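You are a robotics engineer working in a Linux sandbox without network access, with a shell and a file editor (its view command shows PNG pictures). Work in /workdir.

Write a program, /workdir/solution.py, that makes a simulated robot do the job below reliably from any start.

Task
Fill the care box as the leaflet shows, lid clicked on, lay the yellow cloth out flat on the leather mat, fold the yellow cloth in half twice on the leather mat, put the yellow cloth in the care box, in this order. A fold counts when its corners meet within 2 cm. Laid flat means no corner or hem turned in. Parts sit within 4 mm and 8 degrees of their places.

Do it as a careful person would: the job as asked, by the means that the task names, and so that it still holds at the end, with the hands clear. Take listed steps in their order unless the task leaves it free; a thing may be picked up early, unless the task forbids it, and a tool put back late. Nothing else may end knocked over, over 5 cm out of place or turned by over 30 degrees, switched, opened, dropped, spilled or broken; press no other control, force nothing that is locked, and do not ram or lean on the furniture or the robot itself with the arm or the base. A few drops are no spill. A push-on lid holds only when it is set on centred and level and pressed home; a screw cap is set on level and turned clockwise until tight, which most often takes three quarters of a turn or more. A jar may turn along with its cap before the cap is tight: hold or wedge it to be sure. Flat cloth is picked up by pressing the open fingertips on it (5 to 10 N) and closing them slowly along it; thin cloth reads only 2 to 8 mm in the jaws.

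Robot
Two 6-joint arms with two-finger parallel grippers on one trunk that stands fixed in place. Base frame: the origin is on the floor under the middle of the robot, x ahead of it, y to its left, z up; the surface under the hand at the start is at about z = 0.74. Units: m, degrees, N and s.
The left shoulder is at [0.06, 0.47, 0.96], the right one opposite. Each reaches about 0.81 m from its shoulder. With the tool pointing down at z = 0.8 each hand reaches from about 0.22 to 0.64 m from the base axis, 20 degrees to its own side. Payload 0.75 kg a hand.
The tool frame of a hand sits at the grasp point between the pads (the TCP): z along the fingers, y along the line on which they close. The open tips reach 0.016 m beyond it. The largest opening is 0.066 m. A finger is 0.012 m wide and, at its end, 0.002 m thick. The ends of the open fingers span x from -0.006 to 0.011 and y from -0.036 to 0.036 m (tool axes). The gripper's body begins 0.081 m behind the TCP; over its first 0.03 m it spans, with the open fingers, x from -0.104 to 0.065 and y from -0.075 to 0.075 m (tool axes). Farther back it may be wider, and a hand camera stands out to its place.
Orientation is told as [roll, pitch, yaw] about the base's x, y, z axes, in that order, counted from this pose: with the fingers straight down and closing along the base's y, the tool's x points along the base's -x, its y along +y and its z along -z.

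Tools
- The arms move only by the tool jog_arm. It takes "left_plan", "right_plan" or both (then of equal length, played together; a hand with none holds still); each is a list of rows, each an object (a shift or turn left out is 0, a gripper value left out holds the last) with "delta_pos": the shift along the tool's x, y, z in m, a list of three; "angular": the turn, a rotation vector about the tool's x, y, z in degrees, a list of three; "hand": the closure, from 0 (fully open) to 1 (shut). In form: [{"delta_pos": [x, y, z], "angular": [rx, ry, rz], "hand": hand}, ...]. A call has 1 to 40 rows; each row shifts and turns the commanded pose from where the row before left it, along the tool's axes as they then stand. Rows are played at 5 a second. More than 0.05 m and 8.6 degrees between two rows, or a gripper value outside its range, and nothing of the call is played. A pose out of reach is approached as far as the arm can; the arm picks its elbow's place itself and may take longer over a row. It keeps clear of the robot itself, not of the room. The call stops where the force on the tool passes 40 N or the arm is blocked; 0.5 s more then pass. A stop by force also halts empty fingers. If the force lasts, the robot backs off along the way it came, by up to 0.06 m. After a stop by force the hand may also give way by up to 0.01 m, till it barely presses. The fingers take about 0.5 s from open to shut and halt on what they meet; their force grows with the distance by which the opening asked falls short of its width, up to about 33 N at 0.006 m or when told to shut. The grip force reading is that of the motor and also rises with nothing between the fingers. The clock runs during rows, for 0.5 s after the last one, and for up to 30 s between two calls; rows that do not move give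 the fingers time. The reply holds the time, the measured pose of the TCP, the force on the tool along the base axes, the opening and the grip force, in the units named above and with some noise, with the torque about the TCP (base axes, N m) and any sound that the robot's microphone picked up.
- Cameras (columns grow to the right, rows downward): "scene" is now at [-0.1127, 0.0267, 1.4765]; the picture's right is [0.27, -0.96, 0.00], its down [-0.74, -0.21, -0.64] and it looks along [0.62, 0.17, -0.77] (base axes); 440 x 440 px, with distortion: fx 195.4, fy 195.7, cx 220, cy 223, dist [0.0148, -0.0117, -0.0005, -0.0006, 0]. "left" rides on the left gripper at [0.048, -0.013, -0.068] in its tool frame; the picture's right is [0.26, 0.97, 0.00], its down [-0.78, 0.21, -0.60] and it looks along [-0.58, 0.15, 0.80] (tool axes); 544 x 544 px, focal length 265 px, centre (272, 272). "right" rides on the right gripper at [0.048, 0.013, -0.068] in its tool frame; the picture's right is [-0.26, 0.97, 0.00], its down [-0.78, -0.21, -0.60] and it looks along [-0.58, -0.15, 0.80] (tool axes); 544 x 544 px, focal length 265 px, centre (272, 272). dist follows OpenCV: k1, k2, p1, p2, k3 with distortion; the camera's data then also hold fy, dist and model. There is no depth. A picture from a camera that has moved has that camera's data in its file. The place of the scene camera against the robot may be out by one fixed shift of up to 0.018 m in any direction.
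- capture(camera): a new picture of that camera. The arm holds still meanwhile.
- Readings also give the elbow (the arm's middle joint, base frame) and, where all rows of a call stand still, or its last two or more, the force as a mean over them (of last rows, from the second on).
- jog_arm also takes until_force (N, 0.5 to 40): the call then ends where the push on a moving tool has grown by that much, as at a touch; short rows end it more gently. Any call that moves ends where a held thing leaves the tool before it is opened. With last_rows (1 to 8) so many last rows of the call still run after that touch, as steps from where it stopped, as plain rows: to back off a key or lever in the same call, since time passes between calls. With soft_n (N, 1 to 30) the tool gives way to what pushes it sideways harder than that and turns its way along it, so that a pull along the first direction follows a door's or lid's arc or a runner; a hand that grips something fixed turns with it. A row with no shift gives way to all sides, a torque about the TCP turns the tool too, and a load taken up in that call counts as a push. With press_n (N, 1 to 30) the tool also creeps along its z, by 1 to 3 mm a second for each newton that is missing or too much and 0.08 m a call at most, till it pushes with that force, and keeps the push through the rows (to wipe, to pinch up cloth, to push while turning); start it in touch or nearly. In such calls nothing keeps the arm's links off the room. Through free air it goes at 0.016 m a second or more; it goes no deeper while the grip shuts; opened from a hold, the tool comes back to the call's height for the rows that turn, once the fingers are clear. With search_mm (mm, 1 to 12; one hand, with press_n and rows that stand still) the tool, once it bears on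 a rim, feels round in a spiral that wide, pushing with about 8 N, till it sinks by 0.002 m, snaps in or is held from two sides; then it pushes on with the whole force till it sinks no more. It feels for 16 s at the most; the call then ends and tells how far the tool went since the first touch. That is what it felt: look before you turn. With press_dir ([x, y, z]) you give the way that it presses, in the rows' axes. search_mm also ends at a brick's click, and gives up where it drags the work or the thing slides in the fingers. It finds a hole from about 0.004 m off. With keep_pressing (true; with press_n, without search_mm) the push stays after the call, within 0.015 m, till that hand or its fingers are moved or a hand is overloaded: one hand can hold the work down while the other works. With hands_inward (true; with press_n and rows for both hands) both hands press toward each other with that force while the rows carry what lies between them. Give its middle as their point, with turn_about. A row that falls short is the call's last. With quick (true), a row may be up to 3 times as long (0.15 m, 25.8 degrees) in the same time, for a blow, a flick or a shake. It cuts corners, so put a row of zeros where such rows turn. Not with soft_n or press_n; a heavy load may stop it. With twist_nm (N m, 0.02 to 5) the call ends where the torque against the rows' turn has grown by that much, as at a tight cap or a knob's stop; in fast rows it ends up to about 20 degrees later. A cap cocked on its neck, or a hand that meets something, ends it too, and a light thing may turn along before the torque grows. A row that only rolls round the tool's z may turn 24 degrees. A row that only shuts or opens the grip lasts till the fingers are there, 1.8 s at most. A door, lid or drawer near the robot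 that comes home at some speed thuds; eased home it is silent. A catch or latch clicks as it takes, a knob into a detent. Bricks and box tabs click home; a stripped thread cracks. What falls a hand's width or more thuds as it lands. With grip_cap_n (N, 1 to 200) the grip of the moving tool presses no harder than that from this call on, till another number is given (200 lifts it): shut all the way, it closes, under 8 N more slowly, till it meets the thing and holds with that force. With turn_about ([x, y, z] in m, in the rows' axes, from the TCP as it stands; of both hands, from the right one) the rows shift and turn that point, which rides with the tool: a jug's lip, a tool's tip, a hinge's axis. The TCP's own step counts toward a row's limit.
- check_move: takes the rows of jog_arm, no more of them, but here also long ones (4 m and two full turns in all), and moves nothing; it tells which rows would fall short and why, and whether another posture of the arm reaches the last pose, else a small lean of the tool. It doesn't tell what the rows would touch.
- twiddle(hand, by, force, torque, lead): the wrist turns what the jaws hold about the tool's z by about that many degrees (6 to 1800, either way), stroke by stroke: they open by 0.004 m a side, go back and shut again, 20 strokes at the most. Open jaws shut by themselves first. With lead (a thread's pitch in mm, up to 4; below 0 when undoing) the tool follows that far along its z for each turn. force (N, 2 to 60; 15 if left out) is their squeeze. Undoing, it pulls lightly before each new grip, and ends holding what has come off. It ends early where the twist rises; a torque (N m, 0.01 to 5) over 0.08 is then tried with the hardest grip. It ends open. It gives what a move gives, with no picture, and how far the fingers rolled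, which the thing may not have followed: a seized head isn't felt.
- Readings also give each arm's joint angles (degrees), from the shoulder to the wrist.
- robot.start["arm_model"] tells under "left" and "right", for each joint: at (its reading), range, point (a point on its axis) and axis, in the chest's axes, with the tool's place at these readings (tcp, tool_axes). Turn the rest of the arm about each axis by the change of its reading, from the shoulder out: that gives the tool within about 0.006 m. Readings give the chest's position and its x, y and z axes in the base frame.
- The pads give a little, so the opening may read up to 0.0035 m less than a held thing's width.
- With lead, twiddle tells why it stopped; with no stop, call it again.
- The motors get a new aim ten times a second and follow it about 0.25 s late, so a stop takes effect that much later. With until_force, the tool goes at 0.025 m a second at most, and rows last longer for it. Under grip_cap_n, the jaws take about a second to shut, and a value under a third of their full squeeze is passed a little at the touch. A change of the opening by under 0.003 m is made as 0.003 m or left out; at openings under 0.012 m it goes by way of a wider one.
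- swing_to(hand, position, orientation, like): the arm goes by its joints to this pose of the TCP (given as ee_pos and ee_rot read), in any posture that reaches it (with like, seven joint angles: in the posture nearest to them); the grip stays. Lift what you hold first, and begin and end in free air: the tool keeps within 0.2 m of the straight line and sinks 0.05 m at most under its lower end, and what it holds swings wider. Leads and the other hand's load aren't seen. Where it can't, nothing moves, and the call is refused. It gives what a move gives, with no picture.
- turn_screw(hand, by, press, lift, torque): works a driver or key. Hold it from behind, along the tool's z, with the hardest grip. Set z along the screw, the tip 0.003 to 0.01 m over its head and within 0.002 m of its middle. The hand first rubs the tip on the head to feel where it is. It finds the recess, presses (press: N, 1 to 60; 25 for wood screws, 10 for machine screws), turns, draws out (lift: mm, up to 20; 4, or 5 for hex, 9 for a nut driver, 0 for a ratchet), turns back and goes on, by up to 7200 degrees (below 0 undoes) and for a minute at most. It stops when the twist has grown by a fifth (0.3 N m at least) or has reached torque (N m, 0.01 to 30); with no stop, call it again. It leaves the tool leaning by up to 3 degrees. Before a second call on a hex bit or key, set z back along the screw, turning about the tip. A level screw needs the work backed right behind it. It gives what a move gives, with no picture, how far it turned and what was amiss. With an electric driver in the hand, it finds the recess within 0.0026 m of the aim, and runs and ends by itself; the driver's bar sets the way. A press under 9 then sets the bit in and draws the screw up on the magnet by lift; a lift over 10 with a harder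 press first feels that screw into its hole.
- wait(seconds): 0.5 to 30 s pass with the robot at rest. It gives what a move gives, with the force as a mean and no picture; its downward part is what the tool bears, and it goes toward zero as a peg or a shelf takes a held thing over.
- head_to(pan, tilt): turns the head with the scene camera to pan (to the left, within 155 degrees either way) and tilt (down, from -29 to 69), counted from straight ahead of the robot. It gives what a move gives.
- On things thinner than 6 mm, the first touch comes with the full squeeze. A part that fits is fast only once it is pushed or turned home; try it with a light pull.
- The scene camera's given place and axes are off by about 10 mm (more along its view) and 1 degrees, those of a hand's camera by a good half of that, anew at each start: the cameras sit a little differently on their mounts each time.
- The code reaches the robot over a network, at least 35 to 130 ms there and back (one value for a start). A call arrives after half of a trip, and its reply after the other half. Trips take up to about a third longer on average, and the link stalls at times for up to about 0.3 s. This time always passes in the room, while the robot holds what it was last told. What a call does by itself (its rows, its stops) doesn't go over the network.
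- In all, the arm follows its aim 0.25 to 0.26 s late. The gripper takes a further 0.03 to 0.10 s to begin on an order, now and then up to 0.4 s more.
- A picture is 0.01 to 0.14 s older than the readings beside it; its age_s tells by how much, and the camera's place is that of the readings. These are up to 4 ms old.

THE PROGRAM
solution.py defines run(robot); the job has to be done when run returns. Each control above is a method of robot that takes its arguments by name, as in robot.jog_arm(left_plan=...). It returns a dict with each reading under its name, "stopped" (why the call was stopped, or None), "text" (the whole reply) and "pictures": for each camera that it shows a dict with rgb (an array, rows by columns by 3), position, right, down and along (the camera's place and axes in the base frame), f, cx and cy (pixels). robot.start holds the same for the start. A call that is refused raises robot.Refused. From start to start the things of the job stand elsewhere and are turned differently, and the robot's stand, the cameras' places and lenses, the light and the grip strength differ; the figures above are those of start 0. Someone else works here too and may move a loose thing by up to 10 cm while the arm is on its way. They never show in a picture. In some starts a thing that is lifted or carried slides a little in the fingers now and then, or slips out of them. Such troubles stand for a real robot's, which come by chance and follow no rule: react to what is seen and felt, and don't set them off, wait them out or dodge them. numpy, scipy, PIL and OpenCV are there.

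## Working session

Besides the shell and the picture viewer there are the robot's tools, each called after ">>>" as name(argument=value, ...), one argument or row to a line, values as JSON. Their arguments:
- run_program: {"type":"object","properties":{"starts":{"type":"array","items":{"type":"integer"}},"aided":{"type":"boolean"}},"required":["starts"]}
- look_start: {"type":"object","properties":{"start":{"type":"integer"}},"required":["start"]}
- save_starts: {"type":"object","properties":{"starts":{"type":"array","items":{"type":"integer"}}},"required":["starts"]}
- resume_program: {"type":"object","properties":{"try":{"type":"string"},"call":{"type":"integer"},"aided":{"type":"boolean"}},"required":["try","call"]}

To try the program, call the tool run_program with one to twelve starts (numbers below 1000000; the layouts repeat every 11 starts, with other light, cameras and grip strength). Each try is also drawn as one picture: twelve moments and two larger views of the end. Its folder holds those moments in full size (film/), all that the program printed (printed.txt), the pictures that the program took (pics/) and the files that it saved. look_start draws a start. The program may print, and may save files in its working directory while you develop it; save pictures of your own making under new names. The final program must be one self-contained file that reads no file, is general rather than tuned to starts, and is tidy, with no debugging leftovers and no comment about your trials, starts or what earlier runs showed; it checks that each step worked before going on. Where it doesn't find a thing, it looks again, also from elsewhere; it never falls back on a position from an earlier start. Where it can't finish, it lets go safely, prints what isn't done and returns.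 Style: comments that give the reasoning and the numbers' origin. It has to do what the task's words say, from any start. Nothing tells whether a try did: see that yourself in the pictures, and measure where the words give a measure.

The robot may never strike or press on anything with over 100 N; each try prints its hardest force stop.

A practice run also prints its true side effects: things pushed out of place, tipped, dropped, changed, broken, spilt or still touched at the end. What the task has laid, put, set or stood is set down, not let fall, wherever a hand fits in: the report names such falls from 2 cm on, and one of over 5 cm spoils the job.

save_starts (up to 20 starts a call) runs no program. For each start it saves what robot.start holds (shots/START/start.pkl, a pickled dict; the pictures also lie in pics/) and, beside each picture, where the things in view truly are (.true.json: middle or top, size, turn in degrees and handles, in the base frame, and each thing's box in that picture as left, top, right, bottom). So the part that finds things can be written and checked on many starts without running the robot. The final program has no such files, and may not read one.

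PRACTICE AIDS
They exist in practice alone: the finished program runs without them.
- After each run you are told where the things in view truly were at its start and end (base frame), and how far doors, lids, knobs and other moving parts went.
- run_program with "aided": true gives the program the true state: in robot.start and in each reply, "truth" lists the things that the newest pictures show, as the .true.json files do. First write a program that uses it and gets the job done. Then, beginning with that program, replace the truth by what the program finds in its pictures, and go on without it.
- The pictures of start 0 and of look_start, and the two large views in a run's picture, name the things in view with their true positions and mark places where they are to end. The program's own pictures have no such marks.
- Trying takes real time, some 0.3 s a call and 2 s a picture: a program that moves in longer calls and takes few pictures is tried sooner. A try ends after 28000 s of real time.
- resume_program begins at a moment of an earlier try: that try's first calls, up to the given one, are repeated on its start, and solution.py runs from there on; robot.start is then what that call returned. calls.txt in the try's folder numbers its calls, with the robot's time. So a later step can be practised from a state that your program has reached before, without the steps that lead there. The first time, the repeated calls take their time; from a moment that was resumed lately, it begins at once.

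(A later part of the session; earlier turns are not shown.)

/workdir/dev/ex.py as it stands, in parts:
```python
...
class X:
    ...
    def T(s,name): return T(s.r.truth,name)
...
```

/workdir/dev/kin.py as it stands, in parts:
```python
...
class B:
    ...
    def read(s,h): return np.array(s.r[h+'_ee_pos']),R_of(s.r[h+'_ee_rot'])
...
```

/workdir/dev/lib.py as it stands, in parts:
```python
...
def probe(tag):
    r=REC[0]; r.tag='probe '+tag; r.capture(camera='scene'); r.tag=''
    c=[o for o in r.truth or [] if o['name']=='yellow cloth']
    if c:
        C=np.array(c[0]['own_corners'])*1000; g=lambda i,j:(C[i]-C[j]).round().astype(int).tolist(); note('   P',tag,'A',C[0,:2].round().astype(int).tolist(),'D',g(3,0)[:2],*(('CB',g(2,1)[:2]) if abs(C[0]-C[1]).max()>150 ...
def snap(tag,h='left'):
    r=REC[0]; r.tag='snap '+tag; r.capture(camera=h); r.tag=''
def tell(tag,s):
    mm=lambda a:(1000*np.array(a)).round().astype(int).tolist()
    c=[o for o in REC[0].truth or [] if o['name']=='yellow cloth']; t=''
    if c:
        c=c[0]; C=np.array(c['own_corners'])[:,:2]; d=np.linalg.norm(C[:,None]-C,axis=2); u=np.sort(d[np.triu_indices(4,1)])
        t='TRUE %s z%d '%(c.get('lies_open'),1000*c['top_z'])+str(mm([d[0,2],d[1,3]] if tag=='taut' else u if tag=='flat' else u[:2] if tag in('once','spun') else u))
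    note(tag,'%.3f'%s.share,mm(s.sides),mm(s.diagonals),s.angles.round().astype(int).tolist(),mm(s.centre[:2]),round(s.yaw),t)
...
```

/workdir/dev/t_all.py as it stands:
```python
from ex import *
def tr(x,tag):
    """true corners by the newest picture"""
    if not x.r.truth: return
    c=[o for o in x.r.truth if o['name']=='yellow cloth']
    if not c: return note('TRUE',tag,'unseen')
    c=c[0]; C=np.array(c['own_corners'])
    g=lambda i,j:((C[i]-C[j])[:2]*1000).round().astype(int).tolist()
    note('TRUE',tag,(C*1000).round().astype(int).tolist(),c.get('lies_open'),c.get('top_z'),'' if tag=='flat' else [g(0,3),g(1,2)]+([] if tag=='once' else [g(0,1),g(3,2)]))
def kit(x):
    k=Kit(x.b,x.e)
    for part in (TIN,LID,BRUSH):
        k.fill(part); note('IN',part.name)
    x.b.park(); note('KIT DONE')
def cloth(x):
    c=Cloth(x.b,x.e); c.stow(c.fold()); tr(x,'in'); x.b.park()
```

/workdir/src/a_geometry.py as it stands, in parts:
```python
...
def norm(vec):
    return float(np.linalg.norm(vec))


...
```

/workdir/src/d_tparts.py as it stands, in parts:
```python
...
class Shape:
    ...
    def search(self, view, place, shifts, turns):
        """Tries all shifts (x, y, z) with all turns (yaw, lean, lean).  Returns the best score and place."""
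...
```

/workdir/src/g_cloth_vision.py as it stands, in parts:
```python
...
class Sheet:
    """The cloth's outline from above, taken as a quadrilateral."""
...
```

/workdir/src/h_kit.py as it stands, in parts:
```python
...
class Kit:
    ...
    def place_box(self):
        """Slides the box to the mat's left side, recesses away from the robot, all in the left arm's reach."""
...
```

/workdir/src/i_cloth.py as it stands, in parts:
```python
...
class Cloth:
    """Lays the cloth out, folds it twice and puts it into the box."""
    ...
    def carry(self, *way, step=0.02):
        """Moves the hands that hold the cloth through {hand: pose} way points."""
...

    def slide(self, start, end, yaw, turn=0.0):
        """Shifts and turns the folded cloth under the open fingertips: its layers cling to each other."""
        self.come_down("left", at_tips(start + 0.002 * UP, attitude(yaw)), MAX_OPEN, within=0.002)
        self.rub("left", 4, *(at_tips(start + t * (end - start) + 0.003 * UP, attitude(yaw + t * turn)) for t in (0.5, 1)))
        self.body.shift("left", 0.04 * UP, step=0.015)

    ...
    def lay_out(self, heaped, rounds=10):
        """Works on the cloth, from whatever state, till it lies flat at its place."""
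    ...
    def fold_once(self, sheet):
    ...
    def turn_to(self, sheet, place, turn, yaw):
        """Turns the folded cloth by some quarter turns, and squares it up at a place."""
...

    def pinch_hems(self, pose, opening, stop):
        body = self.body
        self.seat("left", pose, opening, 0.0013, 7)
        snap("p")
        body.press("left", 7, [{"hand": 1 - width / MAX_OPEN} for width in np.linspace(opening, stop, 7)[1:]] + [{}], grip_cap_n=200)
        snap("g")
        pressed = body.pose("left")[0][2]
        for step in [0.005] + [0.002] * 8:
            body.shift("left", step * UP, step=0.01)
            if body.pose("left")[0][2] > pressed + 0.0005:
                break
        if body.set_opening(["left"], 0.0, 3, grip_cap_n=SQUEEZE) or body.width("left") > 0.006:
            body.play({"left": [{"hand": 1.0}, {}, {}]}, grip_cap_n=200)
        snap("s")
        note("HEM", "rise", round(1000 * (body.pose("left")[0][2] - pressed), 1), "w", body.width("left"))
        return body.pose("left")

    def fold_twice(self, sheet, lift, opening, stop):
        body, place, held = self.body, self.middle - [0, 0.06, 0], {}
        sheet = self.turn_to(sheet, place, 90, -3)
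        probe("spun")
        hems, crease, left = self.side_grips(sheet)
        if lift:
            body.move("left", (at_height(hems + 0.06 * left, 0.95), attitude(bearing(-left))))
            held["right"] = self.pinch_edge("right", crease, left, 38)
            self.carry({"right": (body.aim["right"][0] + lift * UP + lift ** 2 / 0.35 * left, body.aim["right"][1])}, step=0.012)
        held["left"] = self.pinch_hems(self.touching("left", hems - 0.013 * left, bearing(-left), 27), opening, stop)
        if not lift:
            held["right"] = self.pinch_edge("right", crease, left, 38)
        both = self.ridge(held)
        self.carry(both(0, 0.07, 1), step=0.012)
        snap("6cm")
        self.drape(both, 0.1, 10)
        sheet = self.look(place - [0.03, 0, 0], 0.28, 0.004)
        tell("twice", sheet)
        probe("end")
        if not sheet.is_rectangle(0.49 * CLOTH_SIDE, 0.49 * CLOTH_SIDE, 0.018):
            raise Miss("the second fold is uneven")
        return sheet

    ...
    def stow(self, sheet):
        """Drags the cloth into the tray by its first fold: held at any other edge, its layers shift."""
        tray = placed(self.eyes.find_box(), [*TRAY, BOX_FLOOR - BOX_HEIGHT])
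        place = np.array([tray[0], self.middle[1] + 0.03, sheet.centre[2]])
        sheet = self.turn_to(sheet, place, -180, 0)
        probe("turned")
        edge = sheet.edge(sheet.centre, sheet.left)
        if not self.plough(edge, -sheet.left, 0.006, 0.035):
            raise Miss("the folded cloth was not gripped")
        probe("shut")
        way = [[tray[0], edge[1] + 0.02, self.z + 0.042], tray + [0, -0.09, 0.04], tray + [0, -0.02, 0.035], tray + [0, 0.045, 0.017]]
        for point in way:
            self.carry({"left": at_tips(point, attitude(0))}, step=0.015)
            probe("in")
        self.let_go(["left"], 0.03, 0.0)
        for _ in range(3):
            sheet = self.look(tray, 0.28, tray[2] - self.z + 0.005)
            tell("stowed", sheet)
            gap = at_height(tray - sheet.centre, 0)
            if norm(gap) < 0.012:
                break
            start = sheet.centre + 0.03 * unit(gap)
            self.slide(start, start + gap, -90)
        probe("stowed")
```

```bash
cd /workdir; cat src/a_geometry.py | sed -n 1,105p; sed -n 286,304p src/b_motion.py; cat src/f_eyes.py
```

```text
import copy
import itertools

import cv2
import numpy as np
from scipy import ndimage
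from scipy.optimize import least_squares
from scipy.spatial.transform import Rotation

# ----------------------------------------------------------------------------
# Geometry helpers.  Lengths are metres, angles degrees unless a name says rad.
# ----------------------------------------------------------------------------
UP = np.array([0.0, 0.0, 1.0])
FINGERS_DOWN = np.diag([-1.0, 1.0, -1.0])      # tool axes at roll, pitch, yaw = 0
HANDS = ("left", "right")
TIP = 0.016                                    # fingertips beyond the TCP
PAD = np.array([0.004, 0.0, TIP])              # the middle between the fingertips, in tool axes
MAX_OPEN = 0.066


class Trouble(Exception):
    """A step cannot be finished."""


class Miss(Exception):
    """One attempt at a step went wrong; the step is begun again."""


def rot(vec_rad):
    """Rotation matrix of a rotation vector."""
    x, y, z = vec_rad
    angle = np.sqrt(x * x + y * y + z * z)
    if angle < 1e-12:
        return np.eye(3)
    k = np.array([[0, -z, y], [z, 0, -x], [-y, x, 0]]) / angle
    return np.eye(3) + np.sin(angle) * k + (1 - np.cos(angle)) * k @ k


def rot_vec(matrix):
    return Rotation.from_matrix(matrix).as_rotvec()


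def about_z(deg):
    c, s = np.cos(np.radians(deg)), np.sin(np.radians(deg))
    return np.array([[c, -s, 0], [s, c, 0], [0, 0, 1.0]])


def about_y(deg):
    c, s = np.cos(np.radians(deg)), np.sin(np.radians(deg))
    return np.array([[c, 0, s], [0, 1.0, 0], [-s, 0, c]])


def heading(deg):
    """Level unit vector."""
    return about_z(deg)[:, 0]


def bearing(vec):
    return np.degrees(np.arctan2(vec[1], vec[0]))


def wrap(deg, period=360.0):
    return (deg + period / 2) % period - period / 2


def norm(vec):
    return float(np.linalg.norm(vec))


def unit(vec):
    return np.asarray(vec, float) / max(norm(vec), 1e-12)


def at_height(point, z):
    return np.array([point[0], point[1], z])


def meeting_point(lines):
    """The point nearest to some lines, each given by two of its points."""
    across = [np.eye(3) - np.outer(unit(b - a), unit(b - a)) for a, b in lines]
    return np.linalg.solve(sum(across), sum(m @ a for m, (a, _) in zip(across, lines)))


def attitude(yaw, tilt=0.0, toward=0.0):
    """Tool axes: turned by yaw, then leant so that the fingers point `toward`."""
    return about_z(toward) @ about_y(-tilt) @ about_z(yaw - toward) @ FINGERS_DOWN


def attitude_parts(axes):
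    """The inverse of attitude()."""
    tilt = np.degrees(np.arccos(np.clip(-axes[2, 2], -1, 1)))
    toward = bearing(axes[:, 2])
    upright = about_z(toward) @ about_y(tilt) @ about_z(-toward) @ axes
    return bearing(-upright[:, 0]), tilt, toward


def at_tips(point, axes):
    """The pose that has its fingertips at a point."""
    return np.asarray(point, float) - axes @ PAD, axes


def raised(pose, by):
    return pose[0] + by * UP, pose[1]


    def park(self, *hands):
        """Takes the hands out of the scene camera's view of the table."""
        for attempt in range(3):
            plans = {}
            for hand in hands or HANDS:
                (now, axes), goal = self.aim[hand], (PARKED[hand], attitude(0))
                if norm(now - goal[0]) > 0.03:
                    above = at_height(now, max(now[2], CLEAR_Z + 0.04)), axes
                    if attempt:                 # it is stuck at the edge of its room: first back to the middle of it
                        out = self.arms[hand].outward(now)
                        inside = np.clip(norm((now - self.arms[hand].shoulder)[:2]), 0.35, 0.5) * heading(out)
                        inside = at_height(self.arms[hand].shoulder + inside, above[0][2])
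                        above = np.maximum(inside, [0.3, -1, 0]), attitude(out)
                    plans[hand] = self.rows(hand, self.line(hand, self.aim[hand], above, 0.04)
                                            + self.line(hand, above, goal, 0.045))
            if not plans or not self.play(plans):
                return


class Eyes:
    """Takes pictures and finds the things of the job in them."""

    def __init__(self, body):
        self.body = body
        pictures = body.robot.start["pictures"]
        self.cameras = {h: Camera(pictures[h], body.arms[h], body.reading(h)) for h in HANDS}
        self.cameras["scene"] = Camera(pictures["scene"])
        self.mat = self.box = None

    def shoot(self, name):
        if name in HANDS:                       # the hand creeps on a little after a move
            self.body.play({name: [{}] * 2})
        return View(self.body.robot.capture(camera=name)["pictures"][name], self.cameras[name])

    def overview(self):
        self.body.park()
        return self.shoot("scene")

    def viewpoint(self, hand, target, distance, yaw, tilt=0.0, floor=0.1):
        """A pose from which the hand camera sees `target` above the fingers, or None."""
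        arm = self.body.arms[hand]
        sight = unit([-0.27, -0.07 * arm.sign, 0.96])        # towards the picture's upper middle
        for tilt in np.arange(tilt, 56, 3.0):
            axes = attitude(yaw, tilt, arm.outward(target))
            pos = target - axes @ (distance * sight + self.cameras[hand].in_tool()[0])
            pos[2] = max(pos[2], TABLE_Z + floor)
            if arm.reaches(pos, axes) and pos[0] < 0.6:      # the leaflets stand beyond x = 0.72
                return pos, axes
        return None

    def look(self, hand, target, distance, yaw=None, **limits):
        yaw = self.body.arms[hand].outward(target) if yaw is None else yaw
        pose = self.viewpoint(hand, np.asarray(target, float), distance, yaw, **limits)
        if pose is None:
            return None
        self.body.travel(hand, *pose)
        return self.shoot(hand)

    def survey(self):
        """Calibrates both arms and all cameras on the mat and the box."""
        body = self.body
        body.park()
        body.set_opening(HANDS, MAX_OPEN)
        for pan, tilt in ((12, 53), (16, 50), (8, 56), (20, 55)):
            body.state = body.robot.head_to(pan=pan, tilt=tilt)
            scene = self.shoot("scene")
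            learn_grey([scene])
            mat, box = rough_mat(scene), rough_box(scene)
            if mat is None or box is None:
                continue
            views = {"scene": [scene]}
            for hand, target in (("left", (mat[:3] + box[:3]) / 2), ("right", mat[:3] - [0, 0.08, 0])):
                out = body.arms[hand].outward(target)
                # Each joint has to take well-spread angles for its offset to show.
                found = [self.look(hand, target, distance, out + turn, tilt=lean) for turn, lean, distance in (
                    (-140, 25, 0.3), (-85, -12, 0.22), (-45, 30, 0.3), (0, -12, 0.3), (10, 30, 0.24),
                    (60, 0, 0.2), (95, 30, 0.32), (140, 0, 0.24))]
                views[hand] = [view for view in found if view]
                learn_grey(views[hand])
                body.park()
            again = self.shoot("scene")
            moved = [now is None or norm(now[:2] - then[:2]) > 0.01 or abs(wrap(now[3] - then[3])) > 4
                     for now, then in ((rough_mat(again), mat), (rough_box(again), box))]
            if any(moved):
                continue
            self.mat, self.box, share = calibrate(self.cameras, views, mat, box)
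            for hand in HANDS:
                body.resync(hand)
            if min(share.values()) > 0.7:
                return
        raise Trouble("the mat and the box were not found")

    def fit_box(self, view, box, least=15):
        """The box in a hand's picture, within some millimetres of `box`, or None if too little of it agrees."""
        box = prior = np.array([*box[:2], self.mat[2] + BOX_HEIGHT - 0.0015, box[3], 0, 0])
        for reach in (12, 6, 3):
            edges = box_edges(view, box, reach)
            box = solve(box, prior, 3 * np.array([0.004, 0.004, 0.001, 1, 0.2, 0.2]),
                        [(range(6), lambda values: edges.misses(view, values))], 0.2 * reach)
        fits = abs(edges.misses(view, box)) < 1.2
        return box if fits.sum() > least and fits.mean() > 0.6 else None

    def find_box(self):
        """Finds the box in the scene picture and measures it with the left hand's camera."""
        for turn in (0, -60, 60):
            box = rough_box(self.overview())
            if box is not None:
                view = self.look("left", box[:3], 0.3, self.body.arms["left"].outward(box) + turn)
                box = self.fit_box(view, BOX.align(view, box, 0.016, 3)[1], least=60) if view else None
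            if box is not None:
                self.box = box
                return box
        raise Trouble("the box was not found")

    def ground(self, point):
        """The height of what a thing stands on at this place."""
        def within(thing, middle, size):
            return (abs(((np.array(point[:2]) - thing[:2]) @ about_z(thing[3])[:2, :2]) - middle) < size / 2).all()
        if within(self.box, 0, BOX_SIZE):
            return self.box[2] - (BOX_HEIGHT - BOX_FLOOR) * within(self.box, TRAY, TRAY_SIZE)
        return self.mat[2] - MAT_THICK * (not within(self.mat, 0, MAT_SIZE))

    def wide_views(self):
        views = []
        for hand, target, yaws in (("right", [0.55, -0.12], (0, 70)), ("left", [0.55, 0.12], (-20,)),
                                   ("left", [0.45, 0.45], (0,))):
            views += [self.look(hand, at_height(target, TABLE_Z), 0.33, yaw) for yaw in yaws]
            self.body.park()
        return [view for view in views if view]

    def candidates(self, part, views, count=3):
        """The likeliest places of a part, on the table or on the box, best first."""
        area, found = Area((0.26, -0.42), (0.74, 0.68), 0.0015), []
        for z in (self.mat[2] + part.height, self.box[2] + part.height):
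            weights = [cv2.erode(view.shows(area, z), np.ones((31, 31))) for view in views]
            score = sum(w * part.match(view, area, z) for w, view in zip(weights, views)) / (sum(weights) + 0.3)
            for cell in np.argwhere((score == ndimage.maximum_filter(score, 41)) & (score > 0.1)):
                place = area.place(*cell)
                if abs(self.ground(place) + part.height - z) < 0.01:
                    found.append((score[tuple(cell)], np.array([*place, self.ground(place) + part.height, 0, 0, 0])))
        places = [place for _, place in sorted(found, key=lambda f: -f[0])[:count]]
        if part.length:                         # the way it points, from the spread of its colour
            for place in places:
                near = Area.around(place, 0.08, 0.002)
                mask = sum(view.flatten(view.mask("brush"), near, place[2] - 0.008) for view in views)
                spread = np.cov(near.points(0)[..., :2].reshape(-1, 2).T, aweights=mask.ravel() ** 2 + 1e-9)
                place[3] = bearing(np.linalg.eigh(spread)[1][:, 1])
        return places

    def identify(self, part, view, near):
        """The part's form (a brush may have fallen) and place in a close picture, or None."""
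        area, best = Area.around(near, 0.11, 0.0015), (0.0, None)
        score = part.match(view, area, near[2]) * (np.linalg.norm(area.points(near[2]) - near[:3], axis=2) < 0.05)
        spot = area.place(*np.unravel_index(score.argmax(), score.shape))
        forms = ((BRUSH, 180), (FALLEN_BRUSH, 360)) if part.length else ((part, 1),)
        ground, lifts = self.ground(spot), [0]
        if sample(view.mask("cloth"), view.project(circle(spot, 0.045, ground, 24)[0])).mean() > 0.4:
            lifts += [0.008, 0.016, 0.024]      # it may lie on the cloth,
        if ground > self.mat[2] + 0.01:
            lifts += [-0.009, -0.017, 0.011]    # in a recess, or on the tin
        for lift in lifts:
            for form, turn in forms:
                place, share = form.measure(view, at_height(spot, ground + form.height + lift), 0.035, range(0, turn, 4))
                share *= form.looks_right(view, place)
                if share > best[0] + 0.1 * (lift != 0):
                    best = share, (form, place)
            if best[0] > 0.7:
                break
        self.best=best[0]
        return best[1] if best[0] > (0.7 if part is TIN else 0.45) else None
```

```bash
cd /workdir; python3 - <<'EOF'
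import re
s=open('src/i_cloth.py').read(); old=open('dev/i_cloth_plough.py.bak').read()
def block(t,name):
    m=re.search(r'^    def %s\(.*?(?=^    def |^    # --|\Z)'%name,t,re.S|re.M); return m.group(0)
s=s.replace(block(s,'kink'),'').replace(block(s,'pinch_hems'),'')
s=s.replace(block(s,'fold_twice'),block(old,'fold_twice'))
s=s.replace('    def slide(self',block(old,'unhand')+block(old,'wipe')+'    def slide(self')
s=s.replace('self.turn_to(sheet, place, -180, 0)','self.turn_to(sheet, place, -90, 0)')
s=s.replace('''        self.carry(*(on_arc(t, np.interp(t, [0, 0.45, 0.6], [0, 45, 0])) for t in np.linspace(0.05, 1, 20)), step=0.015)
''','''        self.carry(*(on_arc(t, np.interp(t, [0, 0.45, 0.6], [0, 45, 0])) for t in np.linspace(0.05, 1, 20)), step=0.015)
''')
s=s.replace('''        probe("shut")
        start, axes''','''        probe("shut")
        snap("shut")
        start, axes''').replace('''        probe("landed")
''','''        probe("landed")
        snap("landed")
''').replace('''        probe("free")
''','''        probe("free")
        snap("free")
''').replace('''        tell("twice", sheet)
''','''        tell("twice", sheet)
        probe("end")
''')
open('src/i_cloth.py','w').write(s)
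EOF
cat > dev/t_x2.py <<'EOF'
from t_all import *
def go(x):
    Cloth.find_pair=None
    c=Cloth(x.b,x.e)
    Kit(x.b,x.e).place_box()
    Cloth.is_flat=lambda self,s: s.share>0.88
    s=c.lay_out(True,2)
    Sheet.is_rectangle=lambda *a:True
    s=c.fold_twice(c.fold_once(s))
    C=np.array(T(x.r.truth,'yellow cloth')['own_corners'])
    if np.linalg.norm(C[:,None]-C,axis=2).max()<0.025: c.stow(s)
EOF
cat solution.py; sed -n '/def fold_twice/,/def fold(/p' src/i_cloth.py
```

```text
import sys; sys.path.insert(0,'/workdir/dev')
from t_x2 import *
run=main(go)
    def fold_twice(self, sheet):
        """Takes both layers at the right end and lays them on the left end.

        A pinch from above takes the upper layer only.  So one finger stands still on
        the cloth, and the other, a little lower, ploughs both hems up from the mat.
        That leaves a pucker, which does no harm if it is far from the four corners.
        """
        body, left, ahead = self.body, sheet.left, sheet.ahead
        if not self.plough(sheet.edge(sheet.corners[1] - 0.07 * ahead, -left), left, 0.0035):
            raise Miss("the cloth's end was not gripped")
        probe("shut")
        snap("shut")
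        start, axes = body.fingertips("left"), body.pose("left")[1]
        goal = sheet.edge(sheet.corners[2] - 0.062 * ahead, left) - 0.04 * left + 0.016 * UP

        def on_arc(t, lean):
            tips = start + (goal - start) * (1 - np.cos(np.pi * t)) / 2 + 0.09 * np.sin(np.pi * t) * UP
            turned = rot(-np.radians(lean) * ahead) @ axes
            return {"left": (tips - TIP * turned[:, 2], turned)}

        # The lean in mid-air tips the loose corners over to the proper side.
        self.carry(*(on_arc(t, np.interp(t, [0, 0.45, 0.6], [0, 45, 0])) for t in np.linspace(0.05, 1, 20)), step=0.015)
        body.settle("left", within=0.002, tries=2)
        probe("landed")
        snap("landed")
        self.carry(on_arc(1, 49))
        self.unhand("left", left)
        probe("free")
        snap("free")
        self.wipe(sheet.corners[2] - 0.035 * ahead, left)
        sheet = self.look(sheet.centre + 0.07 * left, 0.28, 0.004)
        tell("twice", sheet)
        probe("end")
        if not sheet.is_rectangle(0.49 * CLOTH_SIDE, 0.49 * CLOTH_SIDE, 0.018):
            raise Miss("the second fold is uneven")
        return sheet

    def fold(self):
```

>>> run_program(
  starts=[0,1,2,3,5,6,8,9,10,11,12,16],
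  aided=true,
)

```text
start 0: the program ran to its end; ended at 299 s after 202 calls; force stops 0; side effects: none; picture: runs/155_start0/film.png
truly, at the start (base frame, m): care box middle [0.435, 0.39, 0.753], turned -28.0 degrees; polish tin middle [0.567, -0.036, 0.759], turned -91.0 degrees; polish brush middle [0.638, -0.175, 0.757], turned 77.0 degrees; polish tin lid middle [0.513, -0.116, 0.745], turned -83.0 degrees; yellow cloth middle [0.389, -0.132, 0.758], its own corners [[0.358, -0.022, 0.741], [0.364, -0.124, 0.741], [0.49, -0.228, 0.741], [0.319, -0.151, 0.741]], 24% lying open; leather mat top [0.455, 0.195, 0.742], turned -90.0 degrees; care box top [0.418, 0.357, 0.747], turned -28.0 degrees; long candle arm middle [0.31, -0.595, 0.769], turned -90.0 degrees; candlestick foot middle [0.49, -0.595, 0.819], turned -90.0 degrees; drip pan middle [0.41, -0.355, 0.745], turned -90.0 degrees; drip pan middle [0.315, -0.355, 0.745], turned -90.0 degrees
truly, at the end (base frame, m): care box middle [0.453, 0.503, 0.751], turned -90.0 degrees; polish tin middle [0.567, -0.036, 0.759], turned -91.0 degrees; polish brush middle [0.638, -0.175, 0.757], turned 77.0 degrees; polish tin lid middle [0.513, -0.116, 0.745], turned -83.0 degrees; yellow cloth middle [0.389, 0.272, 0.745], its own corners [[0.445, 0.353, 0.744], [0.471, 0.332, 0.743], [0.47, 0.332, 0.744], [0.441, 0.35, 0.743]], 28% lying open; leather mat top [0.455, 0.195, 0.742], turned -90.0 degrees; care box top [0.416, 0.503, 0.745], turned -90.0 degrees; drip pan middle [0.315, -0.355, 0.745], turned -90.0 degrees; drip pan middle [0.41, -0.355, 0.745], turned -90.0 degrees; long candle arm middle [0.31, -0.595, 0.769], turned -90.0 degrees; drip pan middle [0.315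, -0.26, 0.745], turned -90.0 degrees; drip pan middle [0.41, -0.26, 0.745], turned -90.0 degrees; drip pan middle [0.5, -0.307, 0.745], turned -90.0 degrees; candlestick foot middle [0.49, -0.595, 0.819], turned -90.0 degrees; short candle arm middle [0.585, -0.32, 0.767], turned -90.0 degrees; care kit leaflet middle [0.791, 0.219, 0.873], turned -81.0 degrees

start 1: the program ran to its end; ended at 278 s after 182 calls; force stops 0; side effects: none; picture: runs/155_start1/film.png
truly, at the start (base frame, m): care box middle [0.425, 0.459, 0.752], turned 81.0 degrees; polish tin middle [0.517, -0.023, 0.759], turned -69.0 degrees; polish brush middle [0.651, -0.134, 0.757], turned 77.0 degrees; polish tin lid middle [0.557, -0.11, 0.745], turned 173.0 degrees; yellow cloth middle [0.389, -0.132, 0.758], its own corners [[0.358, -0.022, 0.741], [0.364, -0.124, 0.741], [0.49, -0.229, 0.741], [0.319, -0.151, 0.741]], 24% lying open; leather mat top [0.455, 0.195, 0.742], turned -90.0 degrees; care box top [0.461, 0.453, 0.746], turned 81.0 degrees; drip pan middle [0.315, -0.26, 0.745], turned -90.0 degrees; drip pan middle [0.41, -0.26, 0.745], turned -90.0 degrees; drip pan middle [0.315, -0.355, 0.745], turned -90.0 degrees; drip pan middle [0.5, -0.307, 0.745], turned -90.0 degrees; drip pan middle [0.41, -0.355, 0.745], turned -90.0 degrees; short candle arm middle [0.585, -0.32, 0.767], turned -90.0 degrees
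truly, at the end (base frame, m): care box middle [0.459, 0.5, 0.751], turned -92.0 degrees; polish tin middle [0.517, -0.023, 0.759], turned -69.0 degrees; polish brush middle [0.651, -0.134, 0.757], turned 77.0 degrees; polish tin lid middle [0.557, -0.11, 0.745], turned 173.0 degrees; yellow cloth middle [0.391, 0.262, 0.745], its own corners [[0.456, 0.336, 0.747], [0.473, 0.319, 0.745], [0.474, 0.316, 0.746], [0.45, 0.336, 0.746]], 27% lying open; leather mat top [0.455, 0.195, 0.742], turned -90.0 degrees; care box top [0.422, 0.501, 0.745], turned -92.0 degrees; drip pan middle [0.315, -0.355, 0.745], turned -90.0 degrees; drip pan middle [0.41, -0.355, 0.745], turned -90.0 degrees; long candle arm middle [0.31, -0.595, 0.769], turned -90.0 degrees; drip pan middle [0.315, -0.26, 0.745], turned -90.0 degrees; drip pan middle [0.41, -0.26, 0.745], turned -90.0 degrees; drip pan middle [0.5, -0.307, 0.745], turned -90.0 degrees; candlestick foot middle [0.49, -0.595, 0.819], turned -90.0 degrees; short candle arm middle [0.585, -0.32, 0.767], turned -90.0 degrees

start 2: the program ran to its end; ended at 303 s after 192 calls; force stops 0; side effects: none; picture: runs/155_start2/film.png
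truly, at the start (base frame, m): care box middle [0.457, 0.382, 0.753], turned 84.0 degrees; polish tin middle [0.476, -0.088, 0.759], turned -104.0 degrees; polish brush middle [0.615, -0.075, 0.757], turned -3.0 degrees; polish tin lid middle [0.607, -0.167, 0.745], turned 68.0 degrees; yellow cloth middle [0.389, -0.132, 0.758], its own corners [[0.358, -0.022, 0.741], [0.364, -0.124, 0.741], [0.49, -0.229, 0.741], [0.319, -0.151, 0.741]], 24% lying open; leather mat top [0.455, 0.195, 0.742], turned -90.0 degrees; care box top [0.494, 0.378, 0.747], turned 84.0 degrees; drip pan middle [0.315, -0.26, 0.745], turned -90.0 degrees; drip pan middle [0.41, -0.26, 0.745], turned -90.0 degrees; drip pan middle [0.5, -0.307, 0.745], turned -90.0 degrees; drip pan middle [0.315, -0.355, 0.745], turned -90.0 degrees; drip pan middle [0.41, -0.355, 0.745], turned -90.0 degrees; short candle arm middle [0.585, -0.32, 0.767], turned -90.0 degrees
truly, at the end (base frame, m): care box middle [0.44, 0.503, 0.751], turned -90.0 degrees; polish tin middle [0.476, -0.088, 0.759], turned -104.0 degrees; polish brush middle [0.615, -0.075, 0.757], turned -3.0 degrees; polish tin lid middle [0.607, -0.167, 0.745], turned 68.0 degrees; yellow cloth middle [0.389, 0.314, 0.747], its own corners [[0.453, 0.384, 0.745], [0.448, 0.395, 0.746], [0.44, 0.388, 0.768], [0.45, 0.38, 0.743]], 25% lying open; leather mat top [0.455, 0.195, 0.742], turned -90.0 degrees; care box top [0.403, 0.503, 0.745], turned -90.0 degrees; drip pan middle [0.315, -0.355, 0.745], turned -90.0 degrees; drip pan middle [0.41, -0.355, 0.745], turned -90.0 degrees; long candle arm middle [0.31, -0.595, 0.769], turned -90.0 degrees; drip pan middle [0.315, -0.26, 0.745], turned -90.0 degrees; drip pan middle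 [0.41, -0.26, 0.745], turned -90.0 degrees; drip pan middle [0.5, -0.307, 0.745], turned -90.0 degrees; candlestick foot middle [0.49, -0.595, 0.819], turned -90.0 degrees; short candle arm middle [0.585, -0.32, 0.767], turned -90.0 degrees; care kit leaflet middle [0.798, 0.187, 0.873], turned -89.0 degrees

start 3: the program ran to its end; ended at 311 s after 192 calls; force stops 0; side effects: none; picture: runs/155_start3/film.png
truly, at the start (base frame, m): care box middle [0.387, 0.442, 0.752], turned -178.0 degrees; polish tin middle [0.661, 0.179, 0.76], turned -9.0 degrees; polish brush middle [0.559, -0.066, 0.757], turned -2.0 degrees; polish tin lid middle [0.614, -0.151, 0.745], turned 100.0 degrees; yellow cloth middle [0.389, -0.132, 0.758], its own corners [[0.358, -0.022, 0.741], [0.364, -0.124, 0.741], [0.49, -0.228, 0.741], [0.319, -0.151, 0.741]], 24% lying open; leather mat top [0.455, 0.195, 0.742], turned -90.0 degrees; care box top [0.385, 0.479, 0.746], turned -178.0 degrees; drip pan middle [0.315, -0.26, 0.745], turned -90.0 degrees; drip pan middle [0.41, -0.26, 0.745], turned -90.0 degrees; drip pan middle [0.5, -0.307, 0.745], turned -90.0 degrees; drip pan middle [0.315, -0.355, 0.745], turned -90.0 degrees; drip pan middle [0.41, -0.355, 0.745], turned -90.0 degrees; care kit leaflet middle [0.812, 0.159, 0.873], turned -87.0 degrees; short candle arm middle [0.585, -0.32, 0.767], turned -90.0 degrees
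truly, at the end (base frame, m): care box middle [0.456, 0.502, 0.751], turned -90.0 degrees; polish tin middle [0.661, 0.179, 0.76], turned -9.0 degrees; polish brush middle [0.559, -0.066, 0.757], turned -2.0 degrees; polish tin lid middle [0.614, -0.151, 0.745], turned 100.0 degrees; yellow cloth middle [0.38, 0.272, 0.747], its own corners [[0.453, 0.36, 0.743], [0.403, 0.309, 0.744], [0.405, 0.35, 0.753], [0.45, 0.337, 0.743]], 29% lying open; leather mat top [0.455, 0.195, 0.742], turned -90.0 degrees; care box top [0.419, 0.502, 0.745], turned -90.0 degrees; drip pan middle [0.315, -0.355, 0.745], turned -90.0 degrees; drip pan middle [0.41, -0.355, 0.745], turned -90.0 degrees; long candle arm middle [0.31, -0.595, 0.769], turned -90.0 degrees; drip pan middle [0.315, -0.26, 0.745], turned -90.0 degrees; drip pan middle [0.41, -0.26, 0.745], turned -90.0 degrees; drip pan middle [0.5, -0.307, 0.745], turned -90.0 degrees; candlestick foot middle [0.49, -0.595, 0.819], turned -90.0 degrees; short candle arm middle [0.585, -0.32, 0.767], turned -90.0 degrees

start 5: the program ran to its end; ended at 379 s after 258 calls; force stops 0; side effects: care cloth is still touched; picture: runs/155_start5/film.png
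truly, at the start (base frame, m): care box middle [0.471, 0.415, 0.753], turned -11.0 degrees; polish tin middle [0.521, -0.056, 0.759], turned 172.0 degrees; polish brush middle [0.608, -0.087, 0.757], turned 102.0 degrees; polish tin lid middle [0.522, -0.142, 0.745], turned 95.0 degrees; yellow cloth middle [0.389, -0.132, 0.758], its own corners [[0.358, -0.022, 0.741], [0.364, -0.124, 0.741], [0.49, -0.228, 0.741], [0.319, -0.151, 0.741]], 24% lying open; leather mat top [0.455, 0.195, 0.742], turned -90.0 degrees; care box top [0.464, 0.378, 0.747], turned -11.0 degrees; drip pan middle [0.315, -0.26, 0.745], turned -90.0 degrees; drip pan middle [0.41, -0.26, 0.745], turned -90.0 degrees; drip pan middle [0.315, -0.355, 0.745], turned -90.0 degrees; drip pan middle [0.5, -0.307, 0.745], turned -90.0 degrees; drip pan middle [0.41, -0.355, 0.745], turned -90.0 degrees; short candle arm middle [0.585, -0.32, 0.767], turned -90.0 degrees
truly, at the end (base frame, m): care box middle [0.449, 0.502, 0.751], turned -91.0 degrees; polish tin middle [0.521, -0.056, 0.759], turned 172.0 degrees; polish brush middle [0.608, -0.087, 0.757], turned 102.0 degrees; polish tin lid middle [0.522, -0.142, 0.745], turned 95.0 degrees; yellow cloth middle [0.407, 0.194, 0.746], its own corners [[0.47, 0.122, 0.746], [0.468, 0.113, 0.746], [0.455, 0.116, 0.746], [0.472, 0.123, 0.743]], 26% lying open; leather mat top [0.455, 0.195, 0.742], turned -90.0 degrees; care box top [0.412, 0.503, 0.745], turned -91.0 degrees; drip pan middle [0.315, -0.355, 0.745], turned -90.0 degrees; drip pan middle [0.41, -0.355, 0.745], turned -90.0 degrees; long candle arm middle [0.31, -0.595, 0.769], turned -90.0 degrees; drip pan middle [0.315, -0.26, 0.745], turned -90.0 degrees; drip pan middle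 [0.41, -0.26, 0.745], turned -90.0 degrees; drip pan middle [0.5, -0.307, 0.745], turned -90.0 degrees; candlestick foot middle [0.49, -0.595, 0.819], turned -90.0 degrees; care kit leaflet middle [0.821, 0.158, 0.873], turned -92.0 degrees; short candle arm middle [0.585, -0.32, 0.767], turned -90.0 degrees
Miss('the folded cloth was not gripped')

start 6: the program ran to its end; ended at 320 s after 215 calls; force stops 0; side effects: care cloth is still touched; picture: runs/155_start6/film.png
truly, at the start (base frame, m): care box middle [0.489, 0.421, 0.753], turned -162.0 degrees; polish tin middle [0.576, -0.02, 0.759], turned -97.0 degrees; polish brush middle [0.676, 0.196, 0.757], turned -101.0 degrees; polish tin lid middle [0.616, -0.114, 0.745], turned -123.0 degrees; yellow cloth middle [0.389, -0.132, 0.758], its own corners [[0.358, -0.022, 0.741], [0.364, -0.124, 0.741], [0.49, -0.229, 0.741], [0.319, -0.151, 0.741]], 24% lying open; leather mat top [0.455, 0.195, 0.742], turned -90.0 degrees; care box top [0.478, 0.456, 0.746], turned -162.0 degrees; long candle arm middle [0.31, -0.595, 0.769], turned -90.0 degrees; candlestick foot middle [0.49, -0.595, 0.819], turned -90.0 degrees; drip pan middle [0.41, -0.355, 0.745], turned -90.0 degrees; drip pan middle [0.315, -0.355, 0.745], turned -90.0 degrees; candlestick leaflet middle [0.779, -0.595, 0.873], turned -90.0 degrees; drip pan middle [0.5, -0.307, 0.745], turned -90.0 degrees
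truly, at the end (base frame, m): care box middle [0.45, 0.503, 0.751], turned -90.0 degrees; polish tin middle [0.576, -0.02, 0.759], turned -97.0 degrees; polish brush middle [0.676, 0.196, 0.757], turned -101.0 degrees; polish tin lid middle [0.616, -0.114, 0.745], turned -123.0 degrees; yellow cloth middle [0.413, 0.191, 0.745], its own corners [[0.482, 0.121, 0.746], [0.471, 0.112, 0.745], [0.467, 0.112, 0.746], [0.481, 0.125, 0.743]], 26% lying open; leather mat top [0.455, 0.195, 0.742], turned -90.0 degrees; care box top [0.413, 0.503, 0.745], turned -90.0 degrees; drip pan middle [0.315, -0.355, 0.745], turned -90.0 degrees; drip pan middle [0.41, -0.355, 0.745], turned -90.0 degrees; long candle arm middle [0.31, -0.595, 0.769], turned -90.0 degrees; drip pan middle [0.315, -0.26, 0.745], turned -90.0 degrees; drip pan middle [0.41, -0.26, 0.745], turned -90.0 degrees; care kit leaflet middle [0.813, 0.153, 0.873], turned -90.0 degrees; drip pan middle [0.5, -0.307, 0.745], turned -90.0 degrees; candlestick foot middle [0.49, -0.595, 0.819], turned -90.0 degrees; short candle arm middle [0.585, -0.32, 0.767], turned -90.0 degrees
Miss('the folded cloth was not gripped')

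start 8: the program ran to its end; ended at 352 s after 240 calls; force stops 0; side effects: none; picture: runs/155_start8/film.png
truly, at the start (base frame, m): care box middle [0.537, 0.444, 0.753], turned -9.0 degrees; polish tin middle [0.483, -0.009, 0.759], turned 81.0 degrees; polish brush middle [0.625, 0.081, 0.759], turned 124.0 degrees; polish tin lid middle [0.615, -0.061, 0.745], turned -85.0 degrees; yellow cloth middle [0.389, -0.082, 0.758], its own corners [[0.358, 0.028, 0.741], [0.364, -0.074, 0.741], [0.49, -0.179, 0.741], [0.319, -0.101, 0.741]], 24% lying open; leather mat top [0.455, 0.245, 0.742], turned -90.0 degrees; care box top [0.531, 0.408, 0.747], turned -9.0 degrees; drip pan middle [0.315, -0.21, 0.745], turned -90.0 degrees; drip pan middle [0.41, -0.21, 0.745], turned -90.0 degrees; care kit leaflet middle [0.805, 0.309, 0.873], turned -87.0 degrees; drip pan middle [0.315, -0.305, 0.745], turned -90.0 degrees; drip pan middle [0.41, -0.305, 0.745], turned -90.0 degrees
truly, at the end (base frame, m): care box middle [0.454, 0.553, 0.751], turned -90.0 degrees; polish tin middle [0.483, -0.009, 0.759], turned 81.0 degrees; polish brush middle [0.625, 0.081, 0.759], turned 124.0 degrees; polish tin lid middle [0.615, -0.061, 0.745], turned -85.0 degrees; yellow cloth middle [0.414, 0.224, 0.745], its own corners [[0.474, 0.158, 0.744], [0.493, 0.148, 0.748], [0.49, 0.157, 0.747], [0.474, 0.16, 0.743]], 28% lying open; leather mat top [0.455, 0.245, 0.742], turned -90.0 degrees; care box top [0.417, 0.553, 0.745], turned -90.0 degrees; long candle arm middle [0.31, -0.545, 0.769], turned -90.0 degrees; drip pan middle [0.315, -0.305, 0.745], turned -90.0 degrees; drip pan middle [0.41, -0.305, 0.745], turned -90.0 degrees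; care kit leaflet middle [0.805, 0.309, 0.873], turned -87.0 degrees; candlestick foot middle [0.49, -0.545, 0.819], turned -90.0 degrees; drip pan middle [0.315, -0.21, 0.745], turned -90.0 degrees; drip pan middle [0.41, -0.21, 0.745], turned -90.0 degrees; drip pan middle [0.5, -0.257, 0.745], turned -90.0 degrees; short candle arm middle [0.585, -0.27, 0.767], turned -90.0 degrees
Miss('the cloth slipped')

start 9: the program ran to its end; ended at 351 s after 229 calls; force stops 0; side effects: none; picture: runs/155_start9/film.png
truly, at the start (base frame, m): care box middle [0.414, 0.419, 0.753], turned 177.0 degrees; polish tin middle [0.59, -0.036, 0.759], turned -91.0 degrees; polish brush middle [0.645, -0.203, 0.757], turned -90.0 degrees; polish tin lid middle [0.522, -0.143, 0.745], turned 49.0 degrees; yellow cloth middle [0.389, -0.132, 0.758], its own corners [[0.358, -0.022, 0.741], [0.364, -0.124, 0.741], [0.49, -0.229, 0.741], [0.319, -0.151, 0.741]], 24% lying open; leather mat top [0.455, 0.195, 0.742], turned -90.0 degrees; care box top [0.416, 0.456, 0.746], turned 177.0 degrees; long candle arm middle [0.31, -0.595, 0.769], turned -90.0 degrees; candlestick foot middle [0.49, -0.595, 0.819], turned -90.0 degrees; care kit leaflet middle [0.771, 0.144, 0.873], turned -89.0 degrees; drip pan middle [0.41, -0.355, 0.745], turned -90.0 degrees; drip pan middle [0.315, -0.355, 0.745], turned -90.0 degrees
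truly, at the end (base frame, m): care box middle [0.445, 0.502, 0.751], turned -91.0 degrees; polish tin middle [0.59, -0.036, 0.759], turned -91.0 degrees; polish brush middle [0.645, -0.203, 0.757], turned -90.0 degrees; polish tin lid middle [0.522, -0.143, 0.745], turned 49.0 degrees; yellow cloth middle [0.414, 0.194, 0.745], its own corners [[0.489, 0.133, 0.745], [0.485, 0.122, 0.746], [0.478, 0.129, 0.76], [0.488, 0.136, 0.743]], 27% lying open; leather mat top [0.455, 0.195, 0.742], turned -90.0 degrees; care box top [0.408, 0.502, 0.745], turned -91.0 degrees; drip pan middle [0.315, -0.355, 0.745], turned -90.0 degrees; drip pan middle [0.41, -0.355, 0.745], turned -90.0 degrees; long candle arm middle [0.31, -0.595, 0.769], turned -90.0 degrees; drip pan middle [0.315, -0.26, 0.745], turned -90.0 degrees; drip pan middle [0.41, -0.26, 0.745], turned -90.0 degrees; care kit leaflet middle [0.771, 0.144, 0.873], turned -89.0 degrees; drip pan middle [0.5, -0.307, 0.745], turned -90.0 degrees; candlestick foot middle [0.49, -0.595, 0.819], turned -90.0 degrees; short candle arm middle [0.585, -0.32, 0.767], turned -90.0 degrees
Miss('the cloth slipped')

start 10: the program ran to its end; ended at 311 s after 212 calls; force stops 0; side effects: none; picture: runs/155_start10/film.png
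truly, at the start (base frame, m): care box middle [0.491, 0.42, 0.753], turned -123.0 degrees; polish tin middle [0.479, -0.052, 0.759], turned 141.0 degrees; polish brush middle [0.599, -0.077, 0.757], turned -94.0 degrees; polish tin lid middle [0.688, -0.198, 0.745], turned -65.0 degrees; yellow cloth middle [0.389, -0.132, 0.758], its own corners [[0.358, -0.022, 0.741], [0.364, -0.124, 0.741], [0.49, -0.229, 0.741], [0.319, -0.151, 0.741]], 24% lying open; leather mat top [0.455, 0.195, 0.742], turned -90.0 degrees; care box top [0.46, 0.441, 0.746], turned -123.0 degrees; drip pan middle [0.315, -0.26, 0.745], turned -90.0 degrees; drip pan middle [0.41, -0.26, 0.745], turned -90.0 degrees; drip pan middle [0.5, -0.307, 0.745], turned -90.0 degrees; drip pan middle [0.315, -0.355, 0.745], turned -90.0 degrees; drip pan middle [0.41, -0.355, 0.745], turned -90.0 degrees; short candle arm middle [0.585, -0.32, 0.767], turned -90.0 degrees
truly, at the end (base frame, m): care box middle [0.448, 0.502, 0.751], turned -90.0 degrees; polish tin middle [0.479, -0.052, 0.759], turned 141.0 degrees; polish brush middle [0.599, -0.077, 0.757], turned -94.0 degrees; polish tin lid middle [0.688, -0.198, 0.745], turned -65.0 degrees; yellow cloth middle [0.381, 0.268, 0.747], its own corners [[0.46, 0.336, 0.743], [0.462, 0.331, 0.746], [0.42, 0.351, 0.743], [0.458, 0.321, 0.743]], 27% lying open; leather mat top [0.455, 0.195, 0.742], turned -90.0 degrees; care box top [0.411, 0.501, 0.745], turned -90.0 degrees; drip pan middle [0.315, -0.355, 0.745], turned -90.0 degrees; drip pan middle [0.41, -0.355, 0.745], turned -90.0 degrees; long candle arm middle [0.31, -0.595, 0.769], turned -90.0 degrees; drip pan middle [0.315, -0.26, 0.745], turned -90.0 degrees; drip pan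 middle [0.41, -0.26, 0.745], turned -90.0 degrees; drip pan middle [0.5, -0.307, 0.745], turned -90.0 degrees; candlestick foot middle [0.49, -0.595, 0.819], turned -90.0 degrees; short candle arm middle [0.585, -0.32, 0.767], turned -90.0 degrees; care kit leaflet middle [0.8, 0.261, 0.873], turned -88.0 degrees

start 11: the program ran to its end; ended at 300 s after 198 calls; force stops 0; side effects: none; picture: runs/155_start11/film.png
truly, at the start (base frame, m): care box middle [0.435, 0.389, 0.753], turned -28.0 degrees; polish tin middle [0.567, -0.036, 0.759], turned -91.0 degrees; polish brush middle [0.638, -0.176, 0.757], turned 76.0 degrees; polish tin lid middle [0.513, -0.116, 0.745], turned -83.0 degrees; yellow cloth middle [0.389, -0.132, 0.758], its own corners [[0.358, -0.022, 0.741], [0.364, -0.124, 0.741], [0.49, -0.229, 0.741], [0.319, -0.151, 0.741]], 24% lying open; leather mat top [0.455, 0.195, 0.742], turned -90.0 degrees; care box top [0.418, 0.357, 0.747], turned -28.0 degrees; long candle arm middle [0.31, -0.595, 0.769], turned -90.0 degrees; candlestick foot middle [0.49, -0.595, 0.819], turned -90.0 degrees; drip pan middle [0.41, -0.355, 0.745], turned -90.0 degrees; drip pan middle [0.315, -0.355, 0.745], turned -90.0 degrees
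truly, at the end (base frame, m): care box middle [0.452, 0.504, 0.751], turned -90.0 degrees; polish tin middle [0.567, -0.036, 0.759], turned -91.0 degrees; polish brush middle [0.638, -0.176, 0.757], turned 76.0 degrees; polish tin lid middle [0.513, -0.116, 0.745], turned -83.0 degrees; yellow cloth middle [0.392, 0.257, 0.748], its own corners [[0.449, 0.346, 0.743], [0.439, 0.351, 0.746], [0.407, 0.325, 0.757], [0.451, 0.329, 0.743]], 27% lying open; leather mat top [0.455, 0.195, 0.742], turned -90.0 degrees; care box top [0.415, 0.504, 0.745], turned -90.0 degrees; drip pan middle [0.315, -0.355, 0.745], turned -90.0 degrees; drip pan middle [0.41, -0.355, 0.745], turned -90.0 degrees; long candle arm middle [0.31, -0.595, 0.769], turned -90.0 degrees; drip pan middle [0.315, -0.26, 0.745], turned -90.0 degrees; drip pan middle [0.41, -0.26, 0.745], turned -90.0 degrees; drip pan middle [0.5, -0.307, 0.745], turned -90.0 degrees; candlestick foot middle [0.49, -0.595, 0.819], turned -90.0 degrees; short candle arm middle [0.585, -0.32, 0.767], turned -90.0 degrees; care kit leaflet middle [0.791, 0.218, 0.873], turned -81.0 degrees

start 12: the program ran to its end; ended at 105 s after 75 calls; force stops 0; side effects: none; picture: runs/155_start12/film.png
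truly, at the start (base frame, m): care box middle [0.425, 0.459, 0.752], turned 81.0 degrees; polish tin middle [0.517, -0.023, 0.759], turned -69.0 degrees; polish brush middle [0.651, -0.134, 0.757], turned 77.0 degrees; polish tin lid middle [0.557, -0.11, 0.745], turned 173.0 degrees; yellow cloth middle [0.389, -0.132, 0.758], its own corners [[0.358, -0.022, 0.741], [0.364, -0.124, 0.741], [0.49, -0.229, 0.741], [0.319, -0.151, 0.741]], 24% lying open; leather mat top [0.455, 0.195, 0.742], turned -90.0 degrees; care box top [0.461, 0.453, 0.746], turned 81.0 degrees; long candle arm middle [0.31, -0.595, 0.769], turned -90.0 degrees; candlestick foot middle [0.49, -0.595, 0.819], turned -90.0 degrees; drip pan middle [0.41, -0.355, 0.745], turned -90.0 degrees; drip pan middle [0.315, -0.355, 0.745], turned -90.0 degrees
truly, at the end (base frame, m): care box middle [0.459, 0.497, 0.751], turned -92.0 degrees; polish tin middle [0.517, -0.023, 0.759], turned -69.0 degrees; polish brush middle [0.651, -0.134, 0.757], turned 77.0 degrees; polish tin lid middle [0.557, -0.11, 0.745], turned 173.0 degrees; yellow cloth middle [0.389, -0.132, 0.758], its own corners [[0.358, -0.022, 0.741], [0.364, -0.124, 0.741], [0.49, -0.229, 0.741], [0.319, -0.151, 0.741]], 24% lying open; leather mat top [0.455, 0.195, 0.742], turned -90.0 degrees; care box top [0.423, 0.499, 0.745], turned -92.0 degrees; drip pan middle [0.41, -0.26, 0.745], turned -90.0 degrees; drip pan middle [0.315, -0.26, 0.745], turned -90.0 degrees; drip pan middle [0.315, -0.355, 0.745], turned -90.0 degrees; drip pan middle [0.41, -0.355, 0.745], turned -90.0 degrees; long candle arm middle [0.31, -0.595, 0.769], turned -90.0 degrees; drip pan middle [0.5, -0.307, 0.745], turned -90.0 degrees; short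 candle arm middle [0.585, -0.32, 0.767], turned -90.0 degrees; candlestick foot middle [0.49, -0.595, 0.819], turned -90.0 degrees
Trouble('the cloth does not lie flat')

start 16: the program ran to its end; ended at 340 s after 239 calls; force stops 0; side effects: care cloth is still touched; picture: runs/155_start16/film.png
truly, at the start (base frame, m): care box middle [0.472, 0.415, 0.753], turned -11.0 degrees; polish tin middle [0.521, -0.056, 0.759], turned 172.0 degrees; polish brush middle [0.608, -0.088, 0.757], turned 102.0 degrees; polish tin lid middle [0.521, -0.142, 0.745], turned 95.0 degrees; yellow cloth middle [0.389, -0.132, 0.758], its own corners [[0.358, -0.022, 0.741], [0.364, -0.124, 0.741], [0.49, -0.229, 0.741], [0.319, -0.151, 0.741]], 24% lying open; leather mat top [0.455, 0.195, 0.742], turned -90.0 degrees; care box top [0.465, 0.378, 0.747], turned -11.0 degrees; drip pan middle [0.315, -0.26, 0.745], turned -90.0 degrees; drip pan middle [0.41, -0.26, 0.745], turned -90.0 degrees
truly, at the end (base frame, m): care box middle [0.448, 0.503, 0.751], turned -90.0 degrees; polish tin middle [0.521, -0.056, 0.759], turned 172.0 degrees; polish brush middle [0.608, -0.088, 0.757], turned 102.0 degrees; polish tin lid middle [0.521, -0.142, 0.745], turned 95.0 degrees; yellow cloth middle [0.416, 0.199, 0.746], its own corners [[0.476, 0.127, 0.744], [0.497, 0.13, 0.746], [0.48, 0.132, 0.748], [0.474, 0.13, 0.743]], 27% lying open; leather mat top [0.455, 0.195, 0.742], turned -90.0 degrees; care box top [0.411, 0.504, 0.745], turned -90.0 degrees; drip pan middle [0.315, -0.355, 0.745], turned -90.0 degrees; drip pan middle [0.41, -0.355, 0.745], turned -90.0 degrees; long candle arm middle [0.31, -0.595, 0.769], turned -90.0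 degrees; drip pan middle [0.315, -0.26, 0.745], turned -90.0 degrees; drip pan middle [0.41, -0.26, 0.745], turned -90.0 degrees; drip pan middle [0.5, -0.307, 0.745], turned -90.0 degrees; candlestick foot middle [0.49, -0.595, 0.819], turned -90.0 degrees; care kit leaflet middle [0.821, 0.157, 0.873], turned -92.0 degrees; short candle arm middle [0.585, -0.32, 0.767], turned -90.0 degrees
Miss('the folded cloth was not gripped')
```

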